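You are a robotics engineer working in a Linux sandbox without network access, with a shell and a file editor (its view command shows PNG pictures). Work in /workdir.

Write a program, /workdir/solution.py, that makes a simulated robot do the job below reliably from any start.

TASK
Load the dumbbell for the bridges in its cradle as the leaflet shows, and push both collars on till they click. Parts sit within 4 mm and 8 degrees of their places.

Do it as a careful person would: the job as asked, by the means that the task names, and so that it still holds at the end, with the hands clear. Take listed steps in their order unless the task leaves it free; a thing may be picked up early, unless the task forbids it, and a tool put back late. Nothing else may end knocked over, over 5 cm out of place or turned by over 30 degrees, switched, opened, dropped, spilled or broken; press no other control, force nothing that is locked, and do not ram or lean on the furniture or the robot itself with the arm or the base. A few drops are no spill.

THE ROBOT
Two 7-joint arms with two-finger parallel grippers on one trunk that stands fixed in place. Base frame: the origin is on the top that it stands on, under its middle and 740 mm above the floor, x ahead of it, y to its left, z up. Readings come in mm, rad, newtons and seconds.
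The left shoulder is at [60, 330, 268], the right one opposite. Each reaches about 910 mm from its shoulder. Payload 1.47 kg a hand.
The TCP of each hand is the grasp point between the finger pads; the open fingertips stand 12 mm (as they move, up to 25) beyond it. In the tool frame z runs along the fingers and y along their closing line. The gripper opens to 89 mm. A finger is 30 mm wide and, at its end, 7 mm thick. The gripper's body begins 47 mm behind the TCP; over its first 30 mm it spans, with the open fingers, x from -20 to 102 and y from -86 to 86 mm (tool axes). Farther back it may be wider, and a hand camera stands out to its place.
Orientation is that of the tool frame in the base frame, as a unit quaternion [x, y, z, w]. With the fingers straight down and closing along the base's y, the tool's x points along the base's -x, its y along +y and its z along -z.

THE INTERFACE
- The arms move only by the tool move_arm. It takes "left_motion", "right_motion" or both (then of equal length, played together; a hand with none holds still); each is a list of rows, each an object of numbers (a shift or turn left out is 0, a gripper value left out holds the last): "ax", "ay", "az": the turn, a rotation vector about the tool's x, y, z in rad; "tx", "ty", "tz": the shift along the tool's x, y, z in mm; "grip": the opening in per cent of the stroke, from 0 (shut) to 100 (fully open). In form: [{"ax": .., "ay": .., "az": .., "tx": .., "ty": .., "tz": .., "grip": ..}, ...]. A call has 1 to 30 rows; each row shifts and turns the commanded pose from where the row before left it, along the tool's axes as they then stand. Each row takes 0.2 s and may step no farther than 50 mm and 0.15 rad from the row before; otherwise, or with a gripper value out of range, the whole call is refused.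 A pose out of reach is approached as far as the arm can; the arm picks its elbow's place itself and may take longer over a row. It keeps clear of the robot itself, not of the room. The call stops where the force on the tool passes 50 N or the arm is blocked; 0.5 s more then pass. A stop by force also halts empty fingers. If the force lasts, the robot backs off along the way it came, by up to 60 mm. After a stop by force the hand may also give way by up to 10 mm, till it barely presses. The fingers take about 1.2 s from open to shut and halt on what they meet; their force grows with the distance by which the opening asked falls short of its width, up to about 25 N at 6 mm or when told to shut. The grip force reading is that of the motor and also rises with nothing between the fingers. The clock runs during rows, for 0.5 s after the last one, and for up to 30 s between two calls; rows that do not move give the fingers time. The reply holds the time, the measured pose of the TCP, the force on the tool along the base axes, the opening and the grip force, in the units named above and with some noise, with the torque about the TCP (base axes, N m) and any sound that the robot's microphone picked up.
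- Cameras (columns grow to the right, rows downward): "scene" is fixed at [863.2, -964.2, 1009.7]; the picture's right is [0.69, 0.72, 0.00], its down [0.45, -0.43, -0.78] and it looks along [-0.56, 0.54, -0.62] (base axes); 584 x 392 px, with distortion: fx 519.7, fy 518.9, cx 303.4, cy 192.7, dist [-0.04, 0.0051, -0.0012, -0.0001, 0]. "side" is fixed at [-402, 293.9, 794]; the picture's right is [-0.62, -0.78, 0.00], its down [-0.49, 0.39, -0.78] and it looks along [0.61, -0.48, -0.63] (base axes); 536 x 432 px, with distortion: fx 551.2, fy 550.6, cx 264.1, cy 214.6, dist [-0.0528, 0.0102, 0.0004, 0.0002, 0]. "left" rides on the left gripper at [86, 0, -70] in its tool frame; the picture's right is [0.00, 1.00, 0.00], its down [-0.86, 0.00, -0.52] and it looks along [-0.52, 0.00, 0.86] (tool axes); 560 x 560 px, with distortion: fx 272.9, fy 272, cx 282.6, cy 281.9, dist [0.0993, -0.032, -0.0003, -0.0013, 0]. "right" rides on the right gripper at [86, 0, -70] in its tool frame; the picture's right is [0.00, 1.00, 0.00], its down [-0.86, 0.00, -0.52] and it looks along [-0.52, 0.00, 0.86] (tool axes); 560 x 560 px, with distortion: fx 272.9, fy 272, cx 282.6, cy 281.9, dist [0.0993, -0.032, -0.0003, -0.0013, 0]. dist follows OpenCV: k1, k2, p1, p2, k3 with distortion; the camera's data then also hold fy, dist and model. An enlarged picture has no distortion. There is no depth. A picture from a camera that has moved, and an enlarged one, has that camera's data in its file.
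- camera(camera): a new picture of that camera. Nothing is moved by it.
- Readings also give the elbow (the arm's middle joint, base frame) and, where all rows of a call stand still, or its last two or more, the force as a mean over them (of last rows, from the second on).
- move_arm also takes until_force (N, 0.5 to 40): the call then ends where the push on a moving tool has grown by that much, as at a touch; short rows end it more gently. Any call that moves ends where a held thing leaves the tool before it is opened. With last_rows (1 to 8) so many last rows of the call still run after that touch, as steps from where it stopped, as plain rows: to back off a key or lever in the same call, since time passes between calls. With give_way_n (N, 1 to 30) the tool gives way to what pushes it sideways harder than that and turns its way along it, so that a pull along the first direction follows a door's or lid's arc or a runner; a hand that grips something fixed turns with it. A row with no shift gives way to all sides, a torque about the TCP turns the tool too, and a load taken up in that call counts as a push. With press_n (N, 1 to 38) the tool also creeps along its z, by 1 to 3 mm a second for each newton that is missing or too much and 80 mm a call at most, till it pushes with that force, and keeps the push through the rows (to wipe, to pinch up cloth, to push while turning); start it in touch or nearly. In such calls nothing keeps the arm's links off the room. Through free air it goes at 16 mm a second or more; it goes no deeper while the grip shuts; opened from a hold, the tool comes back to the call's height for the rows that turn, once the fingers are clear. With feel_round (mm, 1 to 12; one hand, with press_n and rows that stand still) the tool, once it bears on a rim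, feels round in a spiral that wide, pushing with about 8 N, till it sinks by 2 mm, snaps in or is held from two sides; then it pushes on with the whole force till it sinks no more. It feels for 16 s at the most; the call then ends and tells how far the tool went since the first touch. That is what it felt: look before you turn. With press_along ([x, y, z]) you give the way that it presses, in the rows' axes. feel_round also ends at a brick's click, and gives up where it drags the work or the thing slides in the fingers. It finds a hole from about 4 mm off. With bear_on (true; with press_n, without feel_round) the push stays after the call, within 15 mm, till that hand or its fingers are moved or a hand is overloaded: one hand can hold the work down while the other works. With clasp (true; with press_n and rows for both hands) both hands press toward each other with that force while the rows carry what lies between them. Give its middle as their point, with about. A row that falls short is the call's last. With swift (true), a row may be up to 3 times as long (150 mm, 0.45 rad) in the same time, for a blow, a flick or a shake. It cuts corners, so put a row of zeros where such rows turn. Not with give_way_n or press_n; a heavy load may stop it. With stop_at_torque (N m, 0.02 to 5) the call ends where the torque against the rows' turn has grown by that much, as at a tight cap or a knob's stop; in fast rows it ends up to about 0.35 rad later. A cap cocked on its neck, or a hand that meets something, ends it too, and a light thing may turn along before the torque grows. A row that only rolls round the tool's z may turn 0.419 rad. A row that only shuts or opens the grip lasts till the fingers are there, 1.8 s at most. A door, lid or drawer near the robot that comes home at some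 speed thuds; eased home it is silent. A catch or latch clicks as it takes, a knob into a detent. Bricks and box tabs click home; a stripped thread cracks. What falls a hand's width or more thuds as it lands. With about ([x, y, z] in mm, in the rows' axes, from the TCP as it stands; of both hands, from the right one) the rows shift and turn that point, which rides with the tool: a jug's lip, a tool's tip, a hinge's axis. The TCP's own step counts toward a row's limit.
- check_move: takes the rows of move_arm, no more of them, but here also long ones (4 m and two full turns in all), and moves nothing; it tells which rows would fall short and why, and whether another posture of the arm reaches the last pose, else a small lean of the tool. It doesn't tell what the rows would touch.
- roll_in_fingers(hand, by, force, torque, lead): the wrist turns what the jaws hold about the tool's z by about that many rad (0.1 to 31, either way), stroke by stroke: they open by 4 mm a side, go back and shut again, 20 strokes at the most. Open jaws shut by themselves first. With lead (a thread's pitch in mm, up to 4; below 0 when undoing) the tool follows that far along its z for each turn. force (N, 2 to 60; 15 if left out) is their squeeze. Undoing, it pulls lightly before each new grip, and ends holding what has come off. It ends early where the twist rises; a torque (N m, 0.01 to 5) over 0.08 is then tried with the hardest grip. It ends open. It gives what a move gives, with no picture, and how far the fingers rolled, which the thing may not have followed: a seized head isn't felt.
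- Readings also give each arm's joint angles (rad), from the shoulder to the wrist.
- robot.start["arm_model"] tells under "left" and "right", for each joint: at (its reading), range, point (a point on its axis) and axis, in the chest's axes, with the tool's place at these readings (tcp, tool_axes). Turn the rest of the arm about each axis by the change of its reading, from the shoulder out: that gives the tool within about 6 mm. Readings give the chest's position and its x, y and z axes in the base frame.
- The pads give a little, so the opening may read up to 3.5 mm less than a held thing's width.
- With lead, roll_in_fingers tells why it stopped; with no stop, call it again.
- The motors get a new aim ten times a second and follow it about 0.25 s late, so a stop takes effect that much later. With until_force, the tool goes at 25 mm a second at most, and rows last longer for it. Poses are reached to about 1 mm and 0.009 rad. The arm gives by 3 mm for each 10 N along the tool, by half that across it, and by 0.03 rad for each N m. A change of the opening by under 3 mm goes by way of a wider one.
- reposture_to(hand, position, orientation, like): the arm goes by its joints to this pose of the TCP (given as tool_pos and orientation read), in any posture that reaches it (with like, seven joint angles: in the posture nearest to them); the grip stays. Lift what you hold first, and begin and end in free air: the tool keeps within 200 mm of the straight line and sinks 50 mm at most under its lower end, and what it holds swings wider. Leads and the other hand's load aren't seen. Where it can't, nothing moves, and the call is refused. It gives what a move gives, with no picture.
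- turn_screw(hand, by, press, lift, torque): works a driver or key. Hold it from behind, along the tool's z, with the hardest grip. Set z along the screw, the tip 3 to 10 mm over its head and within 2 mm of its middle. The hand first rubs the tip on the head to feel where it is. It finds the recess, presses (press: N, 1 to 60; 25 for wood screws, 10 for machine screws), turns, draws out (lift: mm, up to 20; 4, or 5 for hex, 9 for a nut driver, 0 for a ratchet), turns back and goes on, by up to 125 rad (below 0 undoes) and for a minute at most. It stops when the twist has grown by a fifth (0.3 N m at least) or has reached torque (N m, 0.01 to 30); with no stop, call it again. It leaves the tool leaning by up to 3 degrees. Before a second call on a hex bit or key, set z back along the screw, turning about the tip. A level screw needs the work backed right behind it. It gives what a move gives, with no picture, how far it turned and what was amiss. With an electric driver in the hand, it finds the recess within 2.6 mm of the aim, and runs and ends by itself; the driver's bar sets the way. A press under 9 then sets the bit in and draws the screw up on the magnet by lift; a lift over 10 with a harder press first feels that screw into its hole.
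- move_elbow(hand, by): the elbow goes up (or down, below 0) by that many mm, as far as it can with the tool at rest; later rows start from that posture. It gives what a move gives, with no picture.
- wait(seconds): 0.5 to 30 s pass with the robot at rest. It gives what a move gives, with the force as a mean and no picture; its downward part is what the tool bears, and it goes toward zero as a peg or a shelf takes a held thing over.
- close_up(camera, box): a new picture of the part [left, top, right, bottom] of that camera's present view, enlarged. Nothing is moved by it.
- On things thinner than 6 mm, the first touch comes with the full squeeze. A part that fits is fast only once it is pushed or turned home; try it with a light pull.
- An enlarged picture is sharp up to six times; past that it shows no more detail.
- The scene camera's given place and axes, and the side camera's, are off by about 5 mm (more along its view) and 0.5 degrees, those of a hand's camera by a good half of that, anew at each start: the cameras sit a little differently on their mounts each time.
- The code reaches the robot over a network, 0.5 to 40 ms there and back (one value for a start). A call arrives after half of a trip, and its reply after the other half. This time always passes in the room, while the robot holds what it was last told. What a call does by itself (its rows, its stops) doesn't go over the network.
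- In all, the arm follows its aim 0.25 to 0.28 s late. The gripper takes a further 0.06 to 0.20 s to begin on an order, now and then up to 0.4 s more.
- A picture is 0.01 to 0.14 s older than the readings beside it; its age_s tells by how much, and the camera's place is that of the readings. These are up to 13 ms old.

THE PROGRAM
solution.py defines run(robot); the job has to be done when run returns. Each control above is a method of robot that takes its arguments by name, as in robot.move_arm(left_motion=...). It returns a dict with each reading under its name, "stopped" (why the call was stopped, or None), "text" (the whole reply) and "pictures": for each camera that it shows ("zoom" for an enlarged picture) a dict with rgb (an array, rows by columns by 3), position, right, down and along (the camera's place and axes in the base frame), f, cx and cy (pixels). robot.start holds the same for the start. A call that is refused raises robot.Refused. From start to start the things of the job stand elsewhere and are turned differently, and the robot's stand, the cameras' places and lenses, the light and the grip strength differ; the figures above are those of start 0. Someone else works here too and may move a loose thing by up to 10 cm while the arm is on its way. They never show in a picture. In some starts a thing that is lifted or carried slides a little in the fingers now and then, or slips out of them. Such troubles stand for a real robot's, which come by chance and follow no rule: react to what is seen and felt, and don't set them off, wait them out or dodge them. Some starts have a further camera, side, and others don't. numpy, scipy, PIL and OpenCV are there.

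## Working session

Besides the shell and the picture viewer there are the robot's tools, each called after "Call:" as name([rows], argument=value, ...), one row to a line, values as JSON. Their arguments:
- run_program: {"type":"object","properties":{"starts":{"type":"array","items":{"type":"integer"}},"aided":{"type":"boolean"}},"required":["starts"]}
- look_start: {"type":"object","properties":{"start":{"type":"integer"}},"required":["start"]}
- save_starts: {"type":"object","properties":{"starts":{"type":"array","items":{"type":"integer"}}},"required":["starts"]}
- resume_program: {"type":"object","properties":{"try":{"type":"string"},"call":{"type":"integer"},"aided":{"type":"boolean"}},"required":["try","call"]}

Start 0 reads:
time: 0.0
left_tool_pos: [390.7, -26.9, 369.8]
left_orientation: [0.0, 1.0, 0.0, 0.0]
left_ft_force: [0.3, 1.1, 0.1]
left_moment: [-0.01, -0.05, 0.01]
left_width: 88.6
left_gripper_force: 0.0
left_joint angles: [0.611, 0.04, 0.218, 1.588, -0.009, 1.513, -2.313]
left_elbow: [105.1, 285.7, 560.4]
right_tool_pos: [186.1, -710.1, 278.0]
right_orientation: [0.0, 1.0, 0.0, 0.0]
right_ft_force: [0.5, -0.2, -0.8]
right_moment: [-0.01, -0.01, 0.01]
right_width: 88.8
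right_gripper_force: 0.2
right_joint angles: [-1.285, -0.26, 0.031, 2.166, 0.009, 1.234, 1.885]
right_elbow: [57.1, -305.6, 562.5]
chest position: [0.0, 0.1, 268.1]
chest axes: [[1.0, -0.0004, 0.0], [0.0004, 1.0, 0.0], [0.0, 0.0, 1.0]]
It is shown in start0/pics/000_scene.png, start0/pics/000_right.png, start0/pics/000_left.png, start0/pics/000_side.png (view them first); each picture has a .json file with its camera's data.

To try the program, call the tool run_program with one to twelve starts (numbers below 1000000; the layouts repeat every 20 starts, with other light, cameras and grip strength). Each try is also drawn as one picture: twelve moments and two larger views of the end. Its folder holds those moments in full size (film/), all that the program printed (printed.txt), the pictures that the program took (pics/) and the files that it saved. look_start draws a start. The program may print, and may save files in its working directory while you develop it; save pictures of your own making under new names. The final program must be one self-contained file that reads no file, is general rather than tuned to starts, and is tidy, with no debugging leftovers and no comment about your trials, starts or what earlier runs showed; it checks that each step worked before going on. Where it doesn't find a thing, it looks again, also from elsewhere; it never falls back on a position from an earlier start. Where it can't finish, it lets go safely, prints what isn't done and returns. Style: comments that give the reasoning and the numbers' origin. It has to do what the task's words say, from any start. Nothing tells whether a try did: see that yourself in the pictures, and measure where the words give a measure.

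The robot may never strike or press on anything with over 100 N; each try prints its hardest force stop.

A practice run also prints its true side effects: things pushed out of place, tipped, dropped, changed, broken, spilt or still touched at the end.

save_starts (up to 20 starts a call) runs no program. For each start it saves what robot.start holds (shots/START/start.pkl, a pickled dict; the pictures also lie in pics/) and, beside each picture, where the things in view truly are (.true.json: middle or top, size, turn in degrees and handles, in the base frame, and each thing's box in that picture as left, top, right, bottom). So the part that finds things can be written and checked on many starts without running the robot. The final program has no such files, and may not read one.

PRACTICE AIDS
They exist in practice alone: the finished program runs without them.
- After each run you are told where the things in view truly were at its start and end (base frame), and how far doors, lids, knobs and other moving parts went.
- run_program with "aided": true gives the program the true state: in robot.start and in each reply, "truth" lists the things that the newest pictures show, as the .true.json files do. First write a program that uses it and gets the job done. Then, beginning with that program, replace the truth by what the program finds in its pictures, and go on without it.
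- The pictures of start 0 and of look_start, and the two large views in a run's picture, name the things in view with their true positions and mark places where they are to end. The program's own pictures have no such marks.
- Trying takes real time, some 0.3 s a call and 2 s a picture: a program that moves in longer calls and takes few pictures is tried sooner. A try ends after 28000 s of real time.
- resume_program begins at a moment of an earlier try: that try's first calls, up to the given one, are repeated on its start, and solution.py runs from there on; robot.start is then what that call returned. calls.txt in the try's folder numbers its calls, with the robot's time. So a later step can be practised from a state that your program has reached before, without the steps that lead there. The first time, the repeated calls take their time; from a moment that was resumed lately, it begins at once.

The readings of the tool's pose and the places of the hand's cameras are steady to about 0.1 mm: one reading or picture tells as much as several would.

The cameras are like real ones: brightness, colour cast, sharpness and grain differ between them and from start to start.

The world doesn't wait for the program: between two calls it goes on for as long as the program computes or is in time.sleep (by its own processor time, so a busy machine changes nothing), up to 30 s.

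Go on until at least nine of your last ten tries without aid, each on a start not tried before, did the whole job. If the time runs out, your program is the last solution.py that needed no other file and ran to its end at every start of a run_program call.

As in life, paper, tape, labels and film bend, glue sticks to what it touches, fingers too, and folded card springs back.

```bash
cd /workdir; ls -laR . | head -50; cat start0/pics/*.json; nproc; free -g; python3 --version
```

```text
.:
total 16
drwxr-xr-x  4 agent agent 4096 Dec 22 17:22 .
drwxr-xr-x 22 root  root  4096 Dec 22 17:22 ..
drwxr-xr-x  2 agent agent 4096 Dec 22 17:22 pics
drwxr-xr-x  3 agent agent 4096 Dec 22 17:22 start0

./pics:
total 8
drwxr-xr-x 2 agent agent 4096 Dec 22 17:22 .
drwxr-xr-x 4 agent agent 4096 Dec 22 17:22 ..

./start0:
total 12
drwxr-xr-x 3 agent agent 4096 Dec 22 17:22 .
drwxr-xr-x 4 agent agent 4096 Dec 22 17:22 ..
drwxr-xr-x 2 agent agent 4096 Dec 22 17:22 pics

./start0/pics:
total 1632
drwxr-xr-x 2 agent agent   4096 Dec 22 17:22 .
drwxr-xr-x 3 agent agent   4096 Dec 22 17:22 ..
-rw-r--r-- 1 agent agent    269 Jan  1  1970 000_left.json
-rw-r--r-- 1 agent agent 411192 Jan  1  1970 000_left.png
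-rw-r--r-- 1 agent agent    273 Jan  1  1970 000_right.json
-rw-r--r-- 1 agent agent 514265 Jan  1  1970 000_right.png
-rw-r--r-- 1 agent agent    273 Jan  1  1970 000_scene.json
-rw-r--r-- 1 agent agent 364392 Jan  1  1970 000_scene.png
-rw-r--r-- 1 agent agent    275 Jan  1  1970 000_side.json
-rw-r--r-- 1 agent agent 349998 Jan  1  1970 000_side.png
{"position": [304.1, -26.9, 440.0], "right": [0.0001, 1.0, -0.0002], "down": [0.8563, 0.0, 0.5164], "along": [0.5164, -0.0002, -0.8563], "f": 272.9, "cx": 282.6, "cy": 281.9, "fy": 272.0, "dist": [0.0993, -0.032, -0.0003, -0.0013, 0], "model": "radial", "age_s": 0.043}{"position": [99.7, -710.5, 347.7], "right": [-0.0003, 1.0, -0.0004], "down": [0.8563, 0.0005, 0.5165], "along": [0.5165, -0.0002, -0.8563], "f": 272.9, "cx": 282.6, "cy": 281.9, "fy": 272.0, "dist": [0.0993, -0.032, -0.0003, -0.0013, 0], "model": "radial", "age_s": 0.046}{"position": [863.2, -964.2, 1009.7], "right": [0.6947, 0.7193, 0.0], "down": [0.4489, -0.4335, -0.7814], "along": [-0.5621, 0.5428, -0.624], "f": 519.7, "cx": 303.4, "cy": 192.7, "fy": 518.9, "dist": [-0.04, 0.0051, -0.0012, -0.0001, 0], "model": "radial", "age_s": 0.037}{"position": [-402.0, 293.9, 794.0], "right": [-0.6197, -0.7848, 0.0], "down": [-0.4942, 0.3903, -0.7768], "along": [0.6097, -0.4814, -0.6297], "f": 551.2, "cx": 264.1, "cy": 214.6, "fy": 550.6, "dist": [-0.0528, 0.0102, 0.0004, 0.0002, 0], "model": "radial", "age_s": 0.045}2
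               total        used        free      shared  buff/cache   available
Mem:               3           0           3           0           0           3
Swap:              0           0           0
Python 3.13.15
```

View /workdir/start0/pics/000_scene.png

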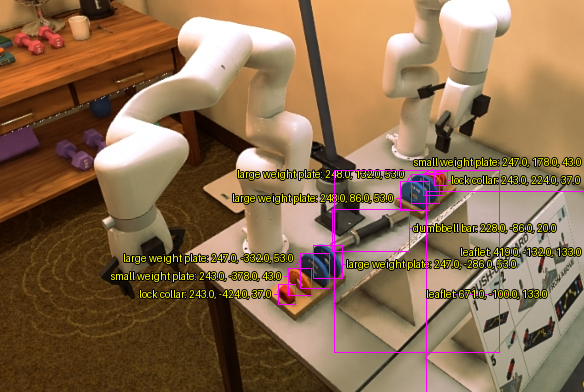

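View /workdir/start0/pics/000_right.png

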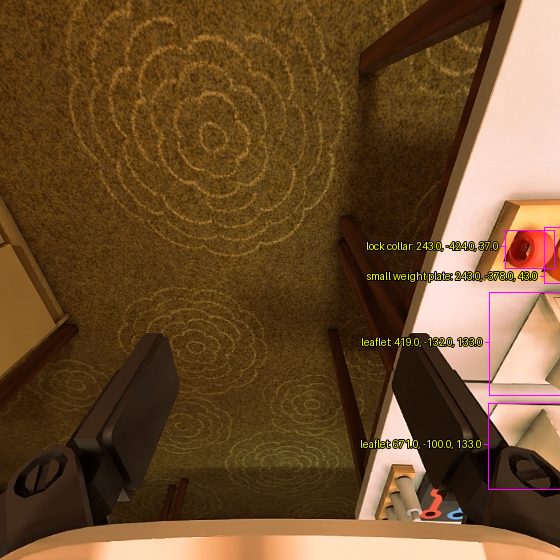

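View /workdir/start0/pics/000_left.png

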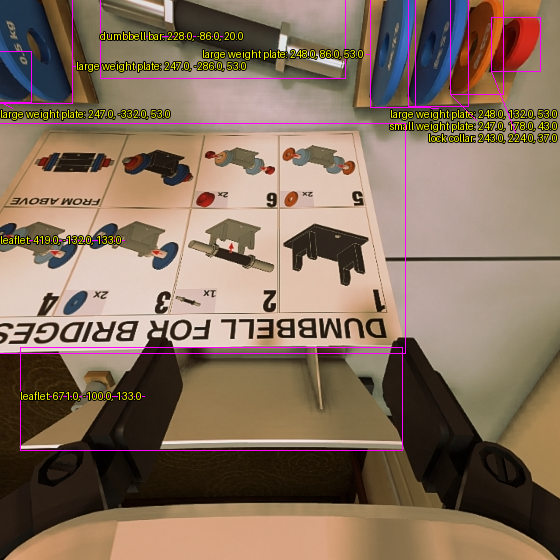

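View /workdir/start0/pics/000_side.png

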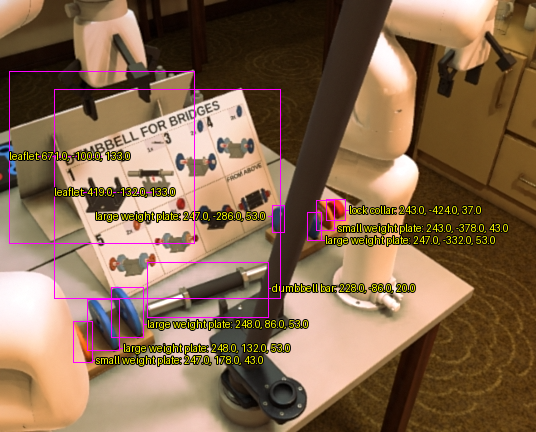

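Call:
save_starts(starts=[0,1,2,3,4,5,6,7,8,9,10,11,12,13,14,15,16,17,18,19])

```text
shots/0: start.pkl, pics/000_scene.true.json, pics/000_right.true.json, pics/000_left.true.json, pics/000_side.true.json
shots/1: start.pkl, pics/000_scene.true.json, pics/000_right.true.json, pics/000_left.true.json, pics/000_side.true.json
shots/2: start.pkl, pics/000_scene.true.json, pics/000_right.true.json, pics/000_left.true.json, pics/000_side.true.json
shots/3: start.pkl, pics/000_scene.true.json, pics/000_right.true.json, pics/000_left.true.json, pics/000_side.true.json
shots/4: start.pkl, pics/000_scene.true.json, pics/000_right.true.json, pics/000_left.true.json, pics/000_side.true.json
shots/5: start.pkl, pics/000_scene.true.json, pics/000_right.true.json, pics/000_left.true.json, pics/000_side.true.json
shots/6: start.pkl, pics/000_scene.true.json, pics/000_right.true.json, pics/000_left.true.json, pics/000_side.true.json
shots/7: start.pkl, pics/000_scene.true.json, pics/000_right.true.json, pics/000_left.true.json, pics/000_side.true.json
shots/8: start.pkl, pics/000_scene.true.json, pics/000_right.true.json, pics/000_left.true.json, pics/000_side.true.json
shots/9: start.pkl, pics/000_scene.true.json, pics/000_right.true.json, pics/000_left.true.json, pics/000_side.true.json
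shots/10: start.pkl, pics/000_scene.true.json, pics/000_right.true.json, pics/000_left.true.json, pics/000_side.true.json
shots/11: start.pkl, pics/000_scene.true.json, pics/000_right.true.json, pics/000_left.true.json, pics/000_side.true.json
shots/12: start.pkl, pics/000_scene.true.json, pics/000_right.true.json, pics/000_left.true.json, pics/000_side.true.json
shots/13: start.pkl, pics/000_scene.true.json, pics/000_right.true.json, pics/000_left.true.json, pics/000_side.true.json
shots/14: start.pkl, pics/000_scene.true.json, pics/000_right.true.json, pics/000_left.true.json, pics/000_side.true.json
shots/15: start.pkl, pics/000_scene.true.json, pics/000_right.true.json, pics/000_left.true.json, pics/000_side.true.json
shots/16: start.pkl, pics/000_scene.true.json, pics/000_right.true.json, pics/000_left.true.json, pics/000_side.true.json
shots/17: start.pkl, pics/000_scene.true.json, pics/000_right.true.json, pics/000_left.true.json, pics/000_side.true.json
shots/18: start.pkl, pics/000_scene.true.json, pics/000_right.true.json, pics/000_left.true.json, pics/000_side.true.json
shots/19: start.pkl, pics/000_scene.true.json, pics/000_right.true.json, pics/000_left.true.json, pics/000_side.true.json
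```

Call:
look_start(start=1)

```text
time: 0.0
left_tool_pos: [319.3, -25.1, 377.4]
left_orientation: [0.0, 1.0, 0.001, 0.001]
left_ft_force: [0.2, -0.8, 0.0]
left_moment: [-0.01, 0.01, 0.0]
left_width: 88.9
left_gripper_force: 0.0
left_joint angles: [1.082, -0.12, -0.131, 1.744, -0.017, 1.517, -2.187]
left_elbow: [76.4, 316.1, 564.2]
right_tool_pos: [389.9, -508.7, 284.5]
right_orientation: [0.001, 1.0, 0.0, 0.0]
right_ft_force: [0.2, 0.0, -0.4]
right_moment: [0.02, 0.02, 0.0]
right_width: 88.9
right_gripper_force: 0.1
right_joint angles: [-1.127, -0.412, 0.534, 2.222, 0.215, 1.288, 2.452]
right_elbow: [49.8, -248.0, 554.6]
chest position: [0.0, 0.0, 268.2]
chest axes: [[1.0, -0.0004, 0.0], [0.0004, 1.0, 0.0], [0.0, 0.0, 1.0]]
pictures: runs/002_start1/pics/000_scene.png, runs/002_start1/pics/000_right.png, runs/002_start1/pics/000_left.png, runs/002_start1/pics/000_side.png
```

```bash
cd /workdir; ls shots/0 shots/0/pics; for f in shots/0/pics/*.true.json; do echo $f; cat $f; echo; done; python3 -c "
import pickle
d=pickle.load(open('shots/0/start.pkl','rb'))
for k,v in d.items():
    if k=='pictures':
        for c,p in v.items(): print(c,{a:(b.shape if a=='rgb' else b) for a,b in p.items()})
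    else: print(k,repr(v))
"
```

```text
shots/0:
pics
start.pkl

shots/0/pics:
000_left.json
000_left.png
000_left.true.json
000_right.json
000_right.png
000_right.true.json
000_scene.json
000_scene.png
000_scene.true.json
000_side.json
000_side.png
000_side.true.json
shots/0/pics/000_left.true.json
{"time_s": 0.0, "things": [{"name": "dumbbell bar", "centre": [228.0, -86.0, 20.0], "size": [41.0, 41.0, 260.0], "yaw": 168.0, "tilt": 90, "foot_top_z": [0.0, 41.0], "box": [100, -5, 345, 78]}, {"name": "large weight plate", "centre": [248.0, 86.0, 53.0], "size": [96.0, 96.0, 11.0], "yaw": 180.0, "tilt": 90, "foot_top_z": [2.0, 103.0], "box": [370, -3, 415, 107]}, {"name": "large weight plate", "centre": [248.0, 132.0, 53.0], "size": [96.0, 96.0, 11.0], "yaw": 180.0, "tilt": 90, "foot_top_z": [2.0, 103.0], "box": [408, -4, 468, 106]}, {"name": "small weight plate", "centre": [247.0, 178.0, 43.0], "size": [76.0, 76.0, 9.0], "yaw": 180.0, "tilt": 90, "foot_top_z": [3.0, 83.0], "box": [450, -2, 503, 94]}, {"name": "large weight plate", "centre": [247.0, -286.0, 53.0], "size": [96.0, 96.0, 11.0], "yaw": 180.0, "tilt": 90, "foot_top_z": [2.0, 103.0], "box": [-6, -5, 72, 103]}, {"name": "large weight plate", "centre": [247.0, -332.0, 53.0], "size": [96.0, 96.0, 11.0], "yaw": 180.0, "tilt": 90, "foot_top_z": [2.0, 103.0], "box": [-6, 51, 31, 102]}, {"name": "small weight plate", "centre": [243.0, -378.0, 43.0], "size": [76.0, 76.0, 9.0], "yaw": 0.0, "tilt": 90, "foot_top_z": [3.0, 83.0]}, {"name": "lock collar", "centre": [243.0, 224.0, 37.0], "size": [44.0, 44.0, 20.0], "yaw": 180.0, "tilt": 90, "foot_top_z": [13.0, 61.0], "box": [491, 17, 540, 71]}, {"name": "lock collar", "centre": [243.0, -424.0, 37.0], "size": [44.0, 44.0, 20.0], "yaw": 0.0, "tilt": 90, "foot_top_z": [13.0, 61.0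]}, {"name": "leaflet", "centre": [419.0, -132.0, 133.0], "size": [420.0, 193.0, 265.0], "yaw": -89.0, "tilt": 0, "foot_top_z": [0.0, 265.0], "box": [-5, 123, 405, 353]}, {"name": "leaflet", "centre": [671.0, -100.0, 133.0], "size": [420.0, 193.0, 265.0], "yaw": 90.0, "tilt": 0, "foot_top_z": [0.0, 265.0], "box": [20, 347, 402, 450]}]}
shots/0/pics/000_right.true.json
{"time_s": 0.0, "things": [{"name": "dumbbell bar", "centre": [228.0, -86.0, 20.0], "size": [41.0, 41.0, 260.0], "yaw": 168.0, "tilt": 90, "foot_top_z": [0.0, 41.0]}, {"name": "large weight plate", "centre": [248.0, 86.0, 53.0], "size": [96.0, 96.0, 11.0], "yaw": 180.0, "tilt": 90, "foot_top_z": [2.0, 103.0]}, {"name": "large weight plate", "centre": [248.0, 132.0, 53.0], "size": [96.0, 96.0, 11.0], "yaw": 180.0, "tilt": 90, "foot_top_z": [2.0, 103.0]}, {"name": "small weight plate", "centre": [247.0, 178.0, 43.0], "size": [76.0, 76.0, 9.0], "yaw": 180.0, "tilt": 90, "foot_top_z": [3.0, 83.0]}, {"name": "large weight plate", "centre": [247.0, -286.0, 53.0], "size": [96.0, 96.0, 11.0], "yaw": 180.0, "tilt": 90, "foot_top_z": [2.0, 103.0]}, {"name": "large weight plate", "centre": [247.0, -332.0, 53.0], "size": [96.0, 96.0, 11.0], "yaw": 180.0, "tilt": 90, "foot_top_z": [2.0, 103.0]}, {"name": "small weight plate", "centre": [243.0, -378.0, 43.0], "size": [76.0, 76.0, 9.0], "yaw": 0.0, "tilt": 90, "foot_top_z": [3.0, 83.0], "box": [544, 227, 566, 283]}, {"name": "lock collar", "centre": [243.0, 224.0, 37.0], "size": [44.0, 44.0, 20.0], "yaw": 180.0, "tilt": 90, "foot_top_z": [13.0, 61.0]}, {"name": "lock collar", "centre": [243.0, -424.0, 37.0], "size": [44.0, 44.0, 20.0], "yaw": 0.0, "tilt": 90, "foot_top_z": [13.0, 61.0], "box": [505, 230, 554, 268]}, {"name": "leaflet", "centre": [419.0, -132.0, 133.0], "size":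 [420.0, 193.0, 265.0], "yaw": -89.0, "tilt": 0, "foot_top_z": [0.0, 265.0], "box": [489, 292, 567, 395]}, {"name": "leaflet", "centre": [671.0, -100.0, 133.0], "size": [420.0, 193.0, 265.0], "yaw": 90.0, "tilt": 0, "foot_top_z": [0.0, 265.0], "box": [488, 403, 569, 489]}]}
shots/0/pics/000_scene.true.json
{"time_s": 0.0, "things": [{"name": "dumbbell bar", "centre": [228.0, -86.0, 20.0], "size": [41.0, 41.0, 260.0], "yaw": 168.0, "tilt": 90, "foot_top_z": [0.0, 41.0], "box": [332, 209, 409, 251]}, {"name": "large weight plate", "centre": [248.0, 86.0, 53.0], "size": [96.0, 96.0, 11.0], "yaw": 180.0, "tilt": 90, "foot_top_z": [2.0, 103.0], "box": [400, 181, 429, 210]}, {"name": "large weight plate", "centre": [248.0, 132.0, 53.0], "size": [96.0, 96.0, 11.0], "yaw": 180.0, "tilt": 90, "foot_top_z": [2.0, 103.0], "box": [411, 174, 439, 203]}, {"name": "small weight plate", "centre": [247.0, 178.0, 43.0], "size": [76.0, 76.0, 9.0], "yaw": 180.0, "tilt": 90, "foot_top_z": [3.0, 83.0], "box": [423, 173, 443, 195]}, {"name": "large weight plate", "centre": [247.0, -286.0, 53.0], "size": [96.0, 96.0, 11.0], "yaw": 180.0, "tilt": 90, "foot_top_z": [2.0, 103.0], "box": [313, 245, 342, 278]}, {"name": "large weight plate", "centre": [247.0, -332.0, 53.0], "size": [96.0, 96.0, 11.0], "yaw": 180.0, "tilt": 90, "foot_top_z": [2.0, 103.0], "box": [300, 253, 329, 288]}, {"name": "small weight plate", "centre": [243.0, -378.0, 43.0], "size": [76.0, 76.0, 9.0], "yaw": 0.0, "tilt": 90, "foot_top_z": [3.0, 83.0], "box": [288, 268, 311, 295]}, {"name": "lock collar", "centre": [243.0, 224.0, 37.0], "size": [44.0, 44.0, 20.0], "yaw": 180.0, "tilt": 90, "foot_top_z": [13.0, 61.0], "box": [434, 171, 447, 185]}, {"name": "lock collar", "centre": [243.0, -424.0, 37.0], "size": [44.0, 44.0, 20.0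], "yaw": 0.0, "tilt": 90, "foot_top_z": [13.0, 61.0], "box": [278, 284, 295, 304]}, {"name": "leaflet", "centre": [419.0, -132.0, 133.0], "size": [420.0, 193.0, 265.0], "yaw": -89.0, "tilt": 0, "foot_top_z": [0.0, 265.0], "box": [334, 170, 499, 352]}, {"name": "leaflet", "centre": [671.0, -100.0, 133.0], "size": [420.0, 193.0, 265.0], "yaw": 90.0, "tilt": 0, "foot_top_z": [0.0, 265.0], "box": [426, 191, 590, 398]}]}
shots/0/pics/000_side.true.json
{"time_s": 0.0, "things": [{"name": "dumbbell bar", "centre": [228.0, -86.0, 20.0], "size": [41.0, 41.0, 260.0], "yaw": 168.0, "tilt": 90, "foot_top_z": [0.0, 41.0], "box": [147, 262, 268, 317]}, {"name": "large weight plate", "centre": [248.0, 86.0, 53.0], "size": [96.0, 96.0, 11.0], "yaw": 180.0, "tilt": 90, "foot_top_z": [2.0, 103.0], "box": [111, 287, 143, 337]}, {"name": "large weight plate", "centre": [248.0, 132.0, 53.0], "size": [96.0, 96.0, 11.0], "yaw": 180.0, "tilt": 90, "foot_top_z": [2.0, 103.0], "box": [87, 299, 119, 350]}, {"name": "small weight plate", "centre": [247.0, 178.0, 43.0], "size": [76.0, 76.0, 9.0], "yaw": 180.0, "tilt": 90, "foot_top_z": [3.0, 83.0], "box": [73, 321, 92, 362]}, {"name": "large weight plate", "centre": [247.0, -286.0, 53.0], "size": [96.0, 96.0, 11.0], "yaw": 180.0, "tilt": 90, "foot_top_z": [2.0, 103.0], "box": [272, 205, 284, 232]}, {"name": "large weight plate", "centre": [247.0, -332.0, 53.0], "size": [96.0, 96.0, 11.0], "yaw": 180.0, "tilt": 90, "foot_top_z": [2.0, 103.0], "box": [307, 212, 321, 240]}, {"name": "small weight plate", "centre": [243.0, -378.0, 43.0], "size": [76.0, 76.0, 9.0], "yaw": 0.0, "tilt": 90, "foot_top_z": [3.0, 83.0], "box": [316, 200, 334, 230]}, {"name": "lock collar", "centre": [243.0, 224.0, 37.0], "size": [44.0, 44.0, 20.0], "yaw": 180.0, "tilt": 90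, "foot_top_z": [13.0, 61.0]}, {"name": "lock collar", "centre": [243.0, -424.0, 37.0], "size": [44.0, 44.0, 20.0], "yaw": 0.0, "tilt": 90, "foot_top_z": [13.0, 61.0], "box": [326, 199, 345, 220]}, {"name": "leaflet", "centre": [419.0, -132.0, 133.0], "size": [420.0, 193.0, 265.0], "yaw": -89.0, "tilt": 0, "foot_top_z": [0.0, 265.0], "box": [54, 89, 280, 298]}, {"name": "leaflet", "centre": [671.0, -100.0, 133.0], "size": [420.0, 193.0, 265.0], "yaw": 90.0, "tilt": 0, "foot_top_z": [0.0, 265.0], "box": [9, 71, 194, 243]}]}
stopped None
text 'time: 0.0\nleft_tool_pos: [390.7, -26.9, 369.8]\nleft_orientation: [0.0, 1.0, 0.0, 0.0]\nleft_ft_force: [0.3, 1.1, 0.1]\nleft_moment: [-0.01, -0.05, 0.01]\nleft_width: 88.6\nleft_gripper_force: 0.0\nleft_joint angles: [0.611, 0.04, 0.218, 1.588, -0.009, 1.513, -2.313]\nleft_elbow: [105.1, 285.7, 560.4]\nright_tool_pos: [186.1, -710.1, 278.0]\nright_orientation: [0.0, 1.0, 0.0, 0.0]\nright_ft_force: [0.5, -0.2, -0.8]\nright_moment: [-0.01, -0.01, 0.01]\nright_width: 88.8\nright_gripper_force: 0.2\nright_joint angles: [-1.285, -0.26, 0.031, 2.166, 0.009, 1.234, 1.885]\nright_elbow: [57.1, -305.6, 562.5]\nchest position: [0.0, 0.1, 268.1]\nchest axes: [[1.0, -0.0004, 0.0], [0.0004, 1.0, 0.0], [0.0, 0.0, 1.0]]'
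time 0.0
left_tool_pos [390.7, -26.9, 369.8]
left_orientation [0.0, 1.0, 0.0, 0.0]
left_ft_force [0.3, 1.1, 0.1]
left_moment [-0.01, -0.05, 0.01]
left_width 88.6
left_gripper_force 0.0
left_joint angles [0.611, 0.04, 0.218, 1.588, -0.009, 1.513, -2.313]
left_elbow [105.1, 285.7, 560.4]
right_tool_pos [186.1, -710.1, 278.0]
right_orientation [0.0, 1.0, 0.0, 0.0]
right_ft_force [0.5, -0.2, -0.8]
right_moment [-0.01, -0.01, 0.01]
right_width 88.8
right_gripper_force 0.2
right_joint angles [-1.285, -0.26, 0.031, 2.166, 0.009, 1.234, 1.885]
right_elbow [57.1, -305.6, 562.5]
chest position [0.0, 0.1, 268.1]
chest axes [[1.0, -0.0004, 0.0], [0.0004, 1.0, 0.0], [0.0, 0.0, 1.0]]
scene {'position': array([ 863.2, -964.2, 1009.7]), 'right': array([0.6947, 0.7193, 0.    ]), 'down': array([ 0.4489, -0.4335, -0.7814]), 'along': array([-0.5621,  0.5428, -0.624 ]), 'f': 519.7, 'cx': 303.4, 'cy': 192.7, 'fy': 518.9, 'dist': array([-0.04  ,  0.0051, -0.0012, -0.0001,  0.    ]), 'model': 'radial', 'age_s': 0.037, 'rgb': (392, 584, 3)}
right {'position': array([  99.7, -710.5,  347.7]), 'right': array([-3.e-04,  1.e+00, -4.e-04]), 'down': array([8.563e-01, 5.000e-04, 5.165e-01]), 'along': array([ 5.165e-01, -2.000e-04, -8.563e-01]), 'f': 272.9, 'cx': 282.6, 'cy': 281.9, 'fy': 272.0, 'dist': array([ 0.0993, -0.032 , -0.0003, -0.0013,  0.    ]), 'model': 'radial', 'age_s': 0.046, 'rgb': (560, 560, 3)}
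left {'position': array([304.1, -26.9, 440. ]), 'right': array([ 1.e-04,  1.e+00, -2.e-04]), 'down': array([0.8563, 0.    , 0.5164]), 'along': array([ 5.164e-01, -2.000e-04, -8.563e-01]), 'f': 272.9, 'cx': 282.6, 'cy': 281.9, 'fy': 272.0, 'dist': array([ 0.0993, -0.032 , -0.0003, -0.0013,  0.    ]), 'model': 'radial', 'age_s': 0.043, 'rgb': (560, 560, 3)}
side {'position': array([-402. ,  293.9,  794. ]), 'right': array([-0.6197, -0.7848,  0.    ]), 'down': array([-0.4942,  0.3903, -0.7768]), 'along': array([ 0.6097, -0.4814, -0.6297]), 'f': 551.2, 'cx': 264.1, 'cy': 214.6, 'fy': 550.6, 'dist': array([-0.0528,  0.0102,  0.0004,  0.0002,  0.    ]), 'model': 'radial', 'age_s': 0.045, 'rgb': (432, 536, 3)}
arm_model {'left': {'at': [0.61104, 0.04049, 0.21869, 1.58842, -0.00873, 1.51372, -2.31204], 'range': [[-3.05433, 3.05433], [-2.02458, 2.05949], [-3.05433, 3.05433], [-0.05236, 3.15905], [-3.05433, 3.05433], [-1.65806, 3.10669], [-3.05433, 3.05433]], 'point': [[60.0, 330.0, 0.0], [60.0, 330.0, 0.0], [69.7, 323.2, 292.8], [105.1, 284.5, 290.7], [339.4, 29.4, 348.6], [339.4, 29.4, 348.6], [390.7, -26.7, 251.6]], 'axis': [[0.0, 0.0, -1.0], [0.5737, 0.8191, 0.0], [-0.0331, 0.0232, -0.9992], [0.7375, 0.6753, -0.0088], [-0.6738, 0.7367, 0.057], [0.7379, 0.6749, 0.0], [0.0, 0.0, 1.0]], 'slides': [False, False, False, False, False, False, False], 'tcp': [390.7, -26.7, 101.8], 'tool_axes': [[-1.0, 0.0004, 0.0], [0.0004, 1.0, 0.0], [0.0, 0.0, -1.0]]}, 'right': {'at': [-1.28404, -0.25953, 0.03072, 2.1663, 0.00838, 1.23465, 1.88443], 'range': [[-3.05433, 3.05433], [-2.02458, 2.05949], [-3.05433, 3.05433], [-0.05236, 3.15905], [-3.05433, 3.05433], [-1.65806, 3.10669], [-3.05433, 3.05433]], 'point': [[60.0, -330.0, 0.0], [60.0, -330.0, 0.0], [38.7, -257.9, 283.2], [54.6, -306.1, 296.7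], [162.9, -637.8, 256.8], [162.9, -637.8, 256.8], [186.3, -710.1, 159.8]], 'axis': [[0.0, 0.0, 1.0], [0.9592, 0.2828, 0.0], [-0.0725, 0.2461, 0.9665], [0.9504, 0.3111, -0.0079], [0.2912, -0.898, -0.3299], [0.9512, 0.3085, 0.0], [0.0, 0.0, -1.0]], 'slides': [False, False, False, False, False, False, False], 'tcp': [186.3, -710.1, 10.0], 'tool_axes': [[-1.0, 0.0, 0.0], [0.0, 1.0, 0.0], [0.0, 0.0, -1.0]]}}
```

View /workdir/runs/002_start1/pics/000_scene.png

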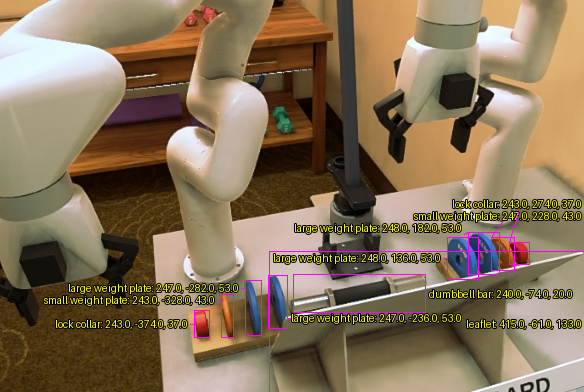

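View /workdir/runs/002_start1/pics/000_left.png

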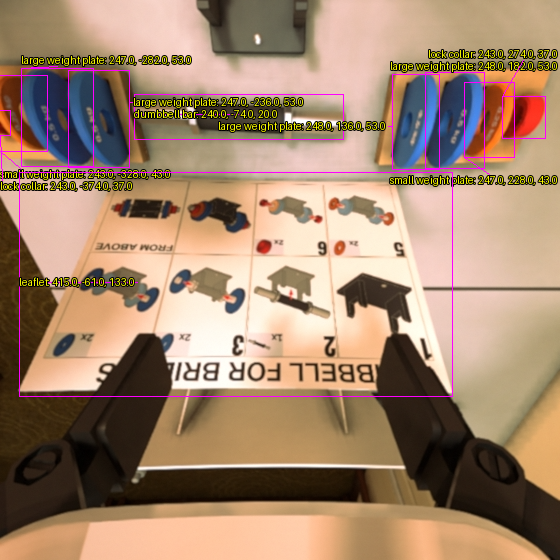

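View /workdir/runs/002_start1/pics/000_side.png

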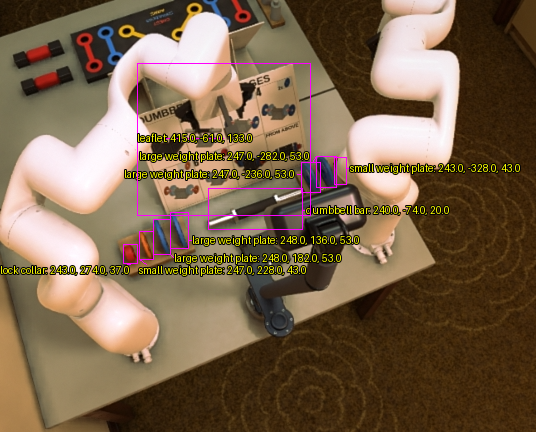

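```bash
cd /workdir; mkdir -p tmp; python3 -c "
import pickle,json,glob,numpy as np
from PIL import Image
for s in range(20):
    d=pickle.load(open(f'shots/{s}/start.pkl','rb'))
    T={}
    for f in glob.glob(f'shots/{s}/pics/*.true.json'):
        for t in json.load(open(f))['things']:
            T[(t['name'],tuple(t['centre']))]=t
    print(s,list(d['pictures']),d['left_tool_pos'],d['right_tool_pos'],d['chest position'],d['chest axes'][0])
    for k,t in sorted(T.items(),key=lambda kv:(kv[0][0],kv[0][1][1])): print('    ',t['name'],t['centre'],t['size'],t['yaw'],t['tilt'])
" > tmp/truth.txt; head -120 tmp/truth.txt; grep -E '^[0-9]' tmp/truth.txt; grep -v -E '^[0-9]' tmp/truth.txt | sed 's/\[.*//' | sort | uniq -c
```

```text
0 ['scene', 'right', 'left', 'side'] [390.7, -26.9, 369.8] [186.1, -710.1, 278.0] [0.0, 0.1, 268.1] [1.0, -0.0004, 0.0]
     dumbbell bar [228.0, -86.0, 20.0] [41.0, 41.0, 260.0] 168.0 90
     large weight plate [247.0, -332.0, 53.0] [96.0, 96.0, 11.0] 180.0 90
     large weight plate [247.0, -286.0, 53.0] [96.0, 96.0, 11.0] 180.0 90
     large weight plate [248.0, 86.0, 53.0] [96.0, 96.0, 11.0] 180.0 90
     large weight plate [248.0, 132.0, 53.0] [96.0, 96.0, 11.0] 180.0 90
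     leaflet [419.0, -132.0, 133.0] [420.0, 193.0, 265.0] -89.0 0
     leaflet [671.0, -100.0, 133.0] [420.0, 193.0, 265.0] 90.0 0
     lock collar [243.0, -424.0, 37.0] [44.0, 44.0, 20.0] 0.0 90
     lock collar [243.0, 224.0, 37.0] [44.0, 44.0, 20.0] 180.0 90
     small weight plate [243.0, -378.0, 43.0] [76.0, 76.0, 9.0] 0.0 90
     small weight plate [247.0, 178.0, 43.0] [76.0, 76.0, 9.0] 180.0 90
1 ['scene', 'right', 'left', 'side'] [319.3, -25.1, 377.4] [389.9, -508.7, 284.5] [0.0, 0.0, 268.2] [1.0, -0.0004, 0.0]
     dumbbell bar [240.0, -74.0, 20.0] [41.0, 41.0, 260.0] 178.0 90
     large weight plate [247.0, -282.0, 53.0] [96.0, 96.0, 11.0] 180.0 90
     large weight plate [247.0, -236.0, 53.0] [96.0, 96.0, 11.0] 180.0 90
     large weight plate [248.0, 136.0, 53.0] [96.0, 96.0, 11.0] 180.0 90
     large weight plate [248.0, 182.0, 53.0] [96.0, 96.0, 11.0] 180.0 90
     leaflet [415.0, -61.0, 133.0] [420.0, 193.0, 265.0] -91.0 0
     lock collar [243.0, -374.0, 37.0] [44.0, 44.0, 20.0] 0.0 90
     lock collar [243.0, 274.0, 37.0] [44.0, 44.0, 20.0] 180.0 90
     small weight plate [243.0, -328.0, 43.0] [76.0, 76.0, 9.0] 0.0 90
     small weight plate [247.0, 228.0, 43.0] [76.0, 76.0, 9.0] 180.0 90
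2 ['scene', 'right', 'left', 'side'] [388.5, -49.8, 314.3] [308.3, -439.4, 300.5] [-0.1, 0.0, 268.0] [1.0, 0.0, 0.0]
     dumbbell bar [241.0, -37.0, 20.0] [41.0, 41.0, 260.0] -168.0 90
     large weight plate [248.0, -282.0, 53.0] [96.0, 96.0, 11.0] 180.0 90
     large weight plate [248.0, -236.0, 53.0] [96.0, 96.0, 11.0] 180.0 90
     large weight plate [248.0, 136.0, 53.0] [96.0, 96.0, 11.0] 180.0 90
     large weight plate [248.0, 182.0, 53.0] [96.0, 96.0, 11.0] -180.0 90
     leaflet [416.0, -50.0, 133.0] [420.0, 193.0, 265.0] -90.0 0
     leaflet [671.0, -50.0, 133.0] [420.0, 193.0, 265.0] 90.0 0
     lock collar [243.0, -374.0, 37.0] [44.0, 44.0, 20.0] 0.0 90
     lock collar [243.0, 274.0, 37.0] [44.0, 44.0, 20.0] 180.0 90
     small weight plate [243.0, -328.0, 43.0] [76.0, 76.0, 9.0] 0.0 90
     small weight plate [247.0, 228.0, 43.0] [76.0, 76.0, 9.0] 180.0 90
3 ['scene', 'right', 'left', 'side'] [385.4, -68.6, 338.8] [67.9, -730.3, 364.1] [0.0, -0.1, 268.2] [1.0, -0.0004, 0.0]
     dumbbell bar [248.0, -156.0, 20.0] [41.0, 41.0, 260.0] -164.0 90
     large weight plate [247.0, -382.0, 53.0] [96.0, 96.0, 11.0] 180.0 90
     large weight plate [247.0, -336.0, 53.0] [96.0, 96.0, 11.0] 180.0 90
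     large weight plate [248.0, 36.0, 53.0] [96.0, 96.0, 11.0] 180.0 90
     large weight plate [248.0, 82.0, 53.0] [96.0, 96.0, 11.0] 180.0 90
     leaflet [416.0, -150.0, 133.0] [420.0, 193.0, 265.0] -90.0 0
     leaflet [671.0, -150.0, 133.0] [420.0, 193.0, 265.0] 90.0 0
     lock collar [243.0, -474.0, 37.0] [44.0, 44.0, 20.0] 0.0 90
     lock collar [243.0, 174.0, 37.0] [44.0, 44.0, 20.0] 180.0 90
     small weight plate [243.0, -428.0, 43.0] [76.0, 76.0, 9.0] 0.0 90
     small weight plate [247.0, 128.0, 43.0] [76.0, 76.0, 9.0] 180.0 90
4 ['scene', 'right', 'left', 'side'] [503.9, -23.4, 296.0] [414.4, -411.6, 337.1] [-0.1, -0.0, 268.2] [1.0, 0.0, 0.0]
     dumbbell bar [272.0, 7.0, 20.0] [41.0, 41.0, 260.0] -175.0 90
     large weight plate [248.0, -232.0, 53.0] [96.0, 96.0, 11.0] 180.0 90
     large weight plate [248.0, -186.0, 53.0] [96.0, 96.0, 11.0] 180.0 90
     large weight plate [248.0, 186.0, 53.0] [96.0, 96.0, 11.0] 180.0 90
     large weight plate [248.0, 232.0, 53.0] [96.0, 96.0, 11.0] -180.0 90
     leaflet [416.0, 0.0, 133.0] [420.0, 193.0, 265.0] -90.0 0
     leaflet [671.0, 0.0, 133.0] [420.0, 193.0, 265.0] 90.0 0
     lock collar [243.0, -324.0, 37.0] [44.0, 44.0, 20.0] 0.0 90
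     lock collar [243.0, 324.0, 37.0] [44.0, 44.0, 20.0] 180.0 90
     small weight plate [243.0, -278.0, 43.0] [76.0, 76.0, 9.0] 0.0 90
     small weight plate [247.0, 278.0, 43.0] [76.0, 76.0, 9.0] 180.0 90
5 ['scene', 'right', 'left', 'side'] [389.9, -35.3, 301.1] [432.9, -482.6, 274.0] [0.0, -0.0, 268.0] [1.0, -0.0004, 0.0]
     dumbbell bar [221.0, -78.0, 20.0] [41.0, 41.0, 260.0] -173.0 90
     large weight plate [247.0, -282.0, 53.0] [96.0, 96.0, 11.0] 180.0 90
     large weight plate [247.0, -236.0, 53.0] [96.0, 96.0, 11.0] 180.0 90
     large weight plate [248.0, 136.0, 53.0] [96.0, 96.0, 11.0] 180.0 90
     large weight plate [248.0, 182.0, 53.0] [96.0, 96.0, 11.0] 180.0 90
     leaflet [416.0, -50.0, 133.0] [420.0, 193.0, 265.0] -90.0 0
     leaflet [671.0, -50.0, 133.0] [420.0, 193.0, 265.0] 90.0 0
     lock collar [243.0, -374.0, 37.0] [44.0, 44.0, 20.0] 0.0 90
     lock collar [243.0, 274.0, 37.0] [44.0, 44.0, 20.0] 180.0 90
     small weight plate [243.0, -328.0, 43.0] [76.0, 76.0, 9.0] 0.0 90
     small weight plate [247.0, 228.0, 43.0] [76.0, 76.0, 9.0] 180.0 90
6 ['scene', 'right', 'left', 'side'] [387.0, -59.2, 303.8] [406.3, -428.7, 361.4] [0.0, 0.0, 267.9] [1.0, 0.0, 0.0]
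     dumbbell bar [252.0, -77.0, 20.0] [41.0, 41.0, 260.0] -180.0 90
     large weight plate [248.0, -282.0, 53.0] [96.0, 96.0, 11.0] 180.0 90
     large weight plate [248.0, -236.0, 53.0] [96.0, 96.0, 11.0] 180.0 90
     large weight plate [248.0, 136.0, 53.0] [96.0, 96.0, 11.0] 180.0 90
     large weight plate [248.0, 182.0, 53.0] [96.0, 96.0, 11.0] -180.0 90
     leaflet [416.0, -50.0, 133.0] [420.0, 193.0, 265.0] -90.0 0
     leaflet [671.0, -50.0, 133.0] [420.0, 193.0, 265.0] 90.0 0
     lock collar [243.0, -374.0, 37.0] [44.0, 44.0, 20.0] 0.0 90
     lock collar [243.0, 274.0, 37.0] [44.0, 44.0, 20.0] 180.0 90
     small weight plate [243.0, -328.0, 43.0] [76.0, 76.0, 9.0] 0.0 90
     small weight plate [247.0, 228.0, 43.0] [76.0, 76.0, 9.0] 180.0 90
7 ['scene', 'right', 'left', 'side'] [317.5, -43.3, 377.7] [389.1, -405.3, 339.7] [-0.0, 0.1, 268.0] [1.0, 0.0, 0.0]
     dumbbell bar [229.0, -65.0, 20.0] [41.0, 41.0, 260.0] -178.0 90
     large weight plate [248.0, -282.0, 53.0] [96.0, 96.0, 11.0] 180.0 90
     large weight plate [248.0, -236.0, 53.0] [96.0, 96.0, 11.0] 180.0 90
     large weight plate [248.0, 136.0, 53.0] [96.0, 96.0, 11.0] 180.0 90
     large weight plate [248.0, 182.0, 53.0] [96.0, 96.0, 11.0] -180.0 90
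     leaflet [415.0, -67.0, 133.0] [420.0, 193.0, 265.0] -89.0 0
     lock collar [243.0, -374.0, 37.0] [44.0, 44.0, 20.0] 0.0 90
     lock collar [243.0, 274.0, 37.0] [44.0, 44.0, 20.0] 180.0 90
     small weight plate [243.0, -328.0, 43.0] [76.0, 76.0, 9.0] 0.0 90
     small weight plate [247.0, 228.0, 43.0] [76.0, 76.0, 9.0] 180.0 90
8 ['scene', 'right', 'left', 'side'] [318.7, 33.5, 376.8] [436.3, -465.6, 292.0] [-0.1, -0.0, 267.9] [1.0, -0.0004, 0.0]
     dumbbell bar [268.0, -14.0, 20.0] [41.0, 41.0, 260.0] -176.0 90
     large weight plate [247.0, -232.0, 53.0] [96.0, 96.0, 11.0] 180.0 90
     large weight plate [248.0, -186.0, 53.0] [96.0, 96.0, 11.0] 180.0 90
     large weight plate [248.0, 186.0, 53.0] [96.0, 96.0, 11.0] 180.0 90
     large weight plate [248.0, 232.0, 53.0] [96.0, 96.0, 11.0] 180.0 90
     leaflet [416.0, 18.0, 133.0] [420.0, 193.0, 265.0] -91.0 0
     lock collar [243.0, -324.0, 37.0] [44.0, 44.0, 20.0] 0.0 90
     lock collar [243.0, 324.0, 37.0] [44.0, 44.0, 20.0] 180.0 90
     small weight plate [243.0, -278.0, 43.0] [76.0, 76.0, 9.0] 0.0 90
     small weight plate [247.0, 278.0, 43.0] [76.0, 76.0, 9.0] 180.0 90
9 ['scene', 'right', 'left', 'side'] [389.7, -38.3, 307.0] [412.3, -515.6, 350.6] [0.0, 0.2, 268.1] [1.0, 0.0, 0.0]
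     dumbbell bar [236.0, -44.0, 20.0] [41.0, 41.0, 260.0] 176.0 90
     large weight plate [248.0, -282.0, 53.0] [96.0, 96.0, 11.0] 180.0 90
     large weight plate [248.0, -236.0, 53.0] [96.0, 96.0, 11.0] 180.0 90
     large weight plate [248.0, 136.0, 53.0] [96.0, 96.0, 11.0] 180.0 90
     large weight plate [248.0, 182.0, 53.0] [96.0, 96.0, 11.0] -180.0 90
     leaflet [671.0, -50.0, 133.0] [420.0, 193.0, 265.0] 90.0 0
     leaflet [413.0, -34.0, 133.0] [420.0, 193.0, 265.0] -91.0 0
     lock collar [243.0, -374.0, 37.0] [44.0, 44.0, 20.0] 0.0 90
     lock collar [243.0, 274.0, 37.0] [44.0, 44.0, 20.0] 180.0 90
     small weight plate [243.0, -328.0, 43.0] [76.0, 76.0, 9.0] 0.0 90
     small weight plate [247.0, 228.0, 43.0] [76.0, 76.0, 9.0] 180.0 90
10 ['scene', 'right', 'left', 'side'] [319.3, -26.6, 377.4] [433.3, -504.6, 358.5] [-0.1, 0.1, 268.1] [1.0, -0.0004, 0.0]
     dumbbell bar [256.0, -48.0, 20.0] [41.0, 41.0, 260.0] -178.0 90
     large weight plate [247.0, -282.0, 53.0] [96.0, 96.0, 11.0] 180.0 90
0 ['scene', 'right', 'left', 'side'] [390.7, -26.9, 369.8] [186.1, -710.1, 278.0] [0.0, 0.1, 268.1] [1.0, -0.0004, 0.0]
1 ['scene', 'right', 'left', 'side'] [319.3, -25.1, 377.4] [389.9, -508.7, 284.5] [0.0, 0.0, 268.2] [1.0, -0.0004, 0.0]
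2 ['scene', 'right', 'left', 'side'] [388.5, -49.8, 314.3] [308.3, -439.4, 300.5] [-0.1, 0.0, 268.0] [1.0, 0.0, 0.0]
3 ['scene', 'right', 'left', 'side'] [385.4, -68.6, 338.8] [67.9, -730.3, 364.1] [0.0, -0.1, 268.2] [1.0, -0.0004, 0.0]
4 ['scene', 'right', 'left', 'side'] [503.9, -23.4, 296.0] [414.4, -411.6, 337.1] [-0.1, -0.0, 268.2] [1.0, 0.0, 0.0]
5 ['scene', 'right', 'left', 'side'] [389.9, -35.3, 301.1] [432.9, -482.6, 274.0] [0.0, -0.0, 268.0] [1.0, -0.0004, 0.0]
6 ['scene', 'right', 'left', 'side'] [387.0, -59.2, 303.8] [406.3, -428.7, 361.4] [0.0, 0.0, 267.9] [1.0, 0.0, 0.0]
7 ['scene', 'right', 'left', 'side'] [317.5, -43.3, 377.7] [389.1, -405.3, 339.7] [-0.0, 0.1, 268.0] [1.0, 0.0, 0.0]
8 ['scene', 'right', 'left', 'side'] [318.7, 33.5, 376.8] [436.3, -465.6, 292.0] [-0.1, -0.0, 267.9] [1.0, -0.0004, 0.0]
9 ['scene', 'right', 'left', 'side'] [389.7, -38.3, 307.0] [412.3, -515.6, 350.6] [0.0, 0.2, 268.1] [1.0, 0.0, 0.0]
10 ['scene', 'right', 'left', 'side'] [319.3, -26.6, 377.4] [433.3, -504.6, 358.5] [-0.1, 0.1, 268.1] [1.0, -0.0004, 0.0]
11 ['scene', 'right', 'left', 'side'] [317.9, 39.8, 377.5] [415.0, -421.7, 321.3] [0.0, 0.0, 268.2] [1.0, 0.0, 0.0]
12 ['scene', 'right', 'left', 'side'] [510.8, -0.4, 316.1] [394.8, -504.7, 271.0] [0.0, 0.1, 267.8] [1.0, -0.0004, 0.0]
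13 ['scene', 'right', 'left', 'side'] [385.1, -71.5, 308.7] [369.8, -404.6, 337.3] [0.0, -0.2, 267.9] [1.0, 0.0, 0.0]
14 ['scene', 'right', 'left', 'side'] [462.5, 16.3, 281.0] [443.5, -468.7, 271.0] [-0.0, 0.1, 268.2] [1.0, -0.0004, 0.0]
15 ['scene', 'right', 'left', 'side'] [462.6, -13.3, 345.3] [347.2, -426.1, 335.1] [-0.1, 0.0, 268.1] [1.0, -0.0004, 0.0]
16 ['scene', 'right', 'left', 'side'] [389.9, -34.1, 321.3] [374.9, -537.9, 336.9] [0.0, -0.0, 268.1] [1.0, -0.0004, 0.0]
17 ['scene', 'right', 'left', 'side'] [390.9, -23.8, 269.9] [185.9, -709.9, 377.5] [0.1, -0.0, 268.1] [1.0, -0.0004, 0.0]
18 ['scene', 'right', 'left', 'side'] [318.3, -36.6, 366.6] [433.8, -471.6, 293.0] [0.1, -0.1, 268.0] [1.0, 0.0, 0.0]
19 ['scene', 'right', 'left', 'side'] [385.8, -67.6, 305.7] [435.0, -470.4, 271.1] [0.0, -0.1, 267.9] [1.0, -0.0004, 0.0]
     20      dumbbell bar 
     80      large weight plate 
     34      leaflet 
     40      lock collar 
     40      small weight plate 
```

```bash
cd /workdir; python3 -c "
import pickle,numpy as np
from PIL import Image, ImageDraw
for cam in ['scene','left','right','side']:
  for part in range(2):
    W,H=500,400
    M=Image.new('RGB',(W*4,H*3))
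    for i,s in enumerate(range(part*10,part*10+10)):
        d=pickle.load(open(f'shots/{s}/start.pkl','rb'))
        if cam in d['pictures']:
            im=Image.fromarray(d['pictures'][cam]['rgb']); im.thumbnail((W,H)); ImageDraw.Draw(im).text((3,3),str(s),fill=(255,255,0))
            M.paste(im,((i%4)*W,(i//4)*H))
    M.save(f'tmp/m_{cam}_{part}.png')
"
```

```text
(no output)
```

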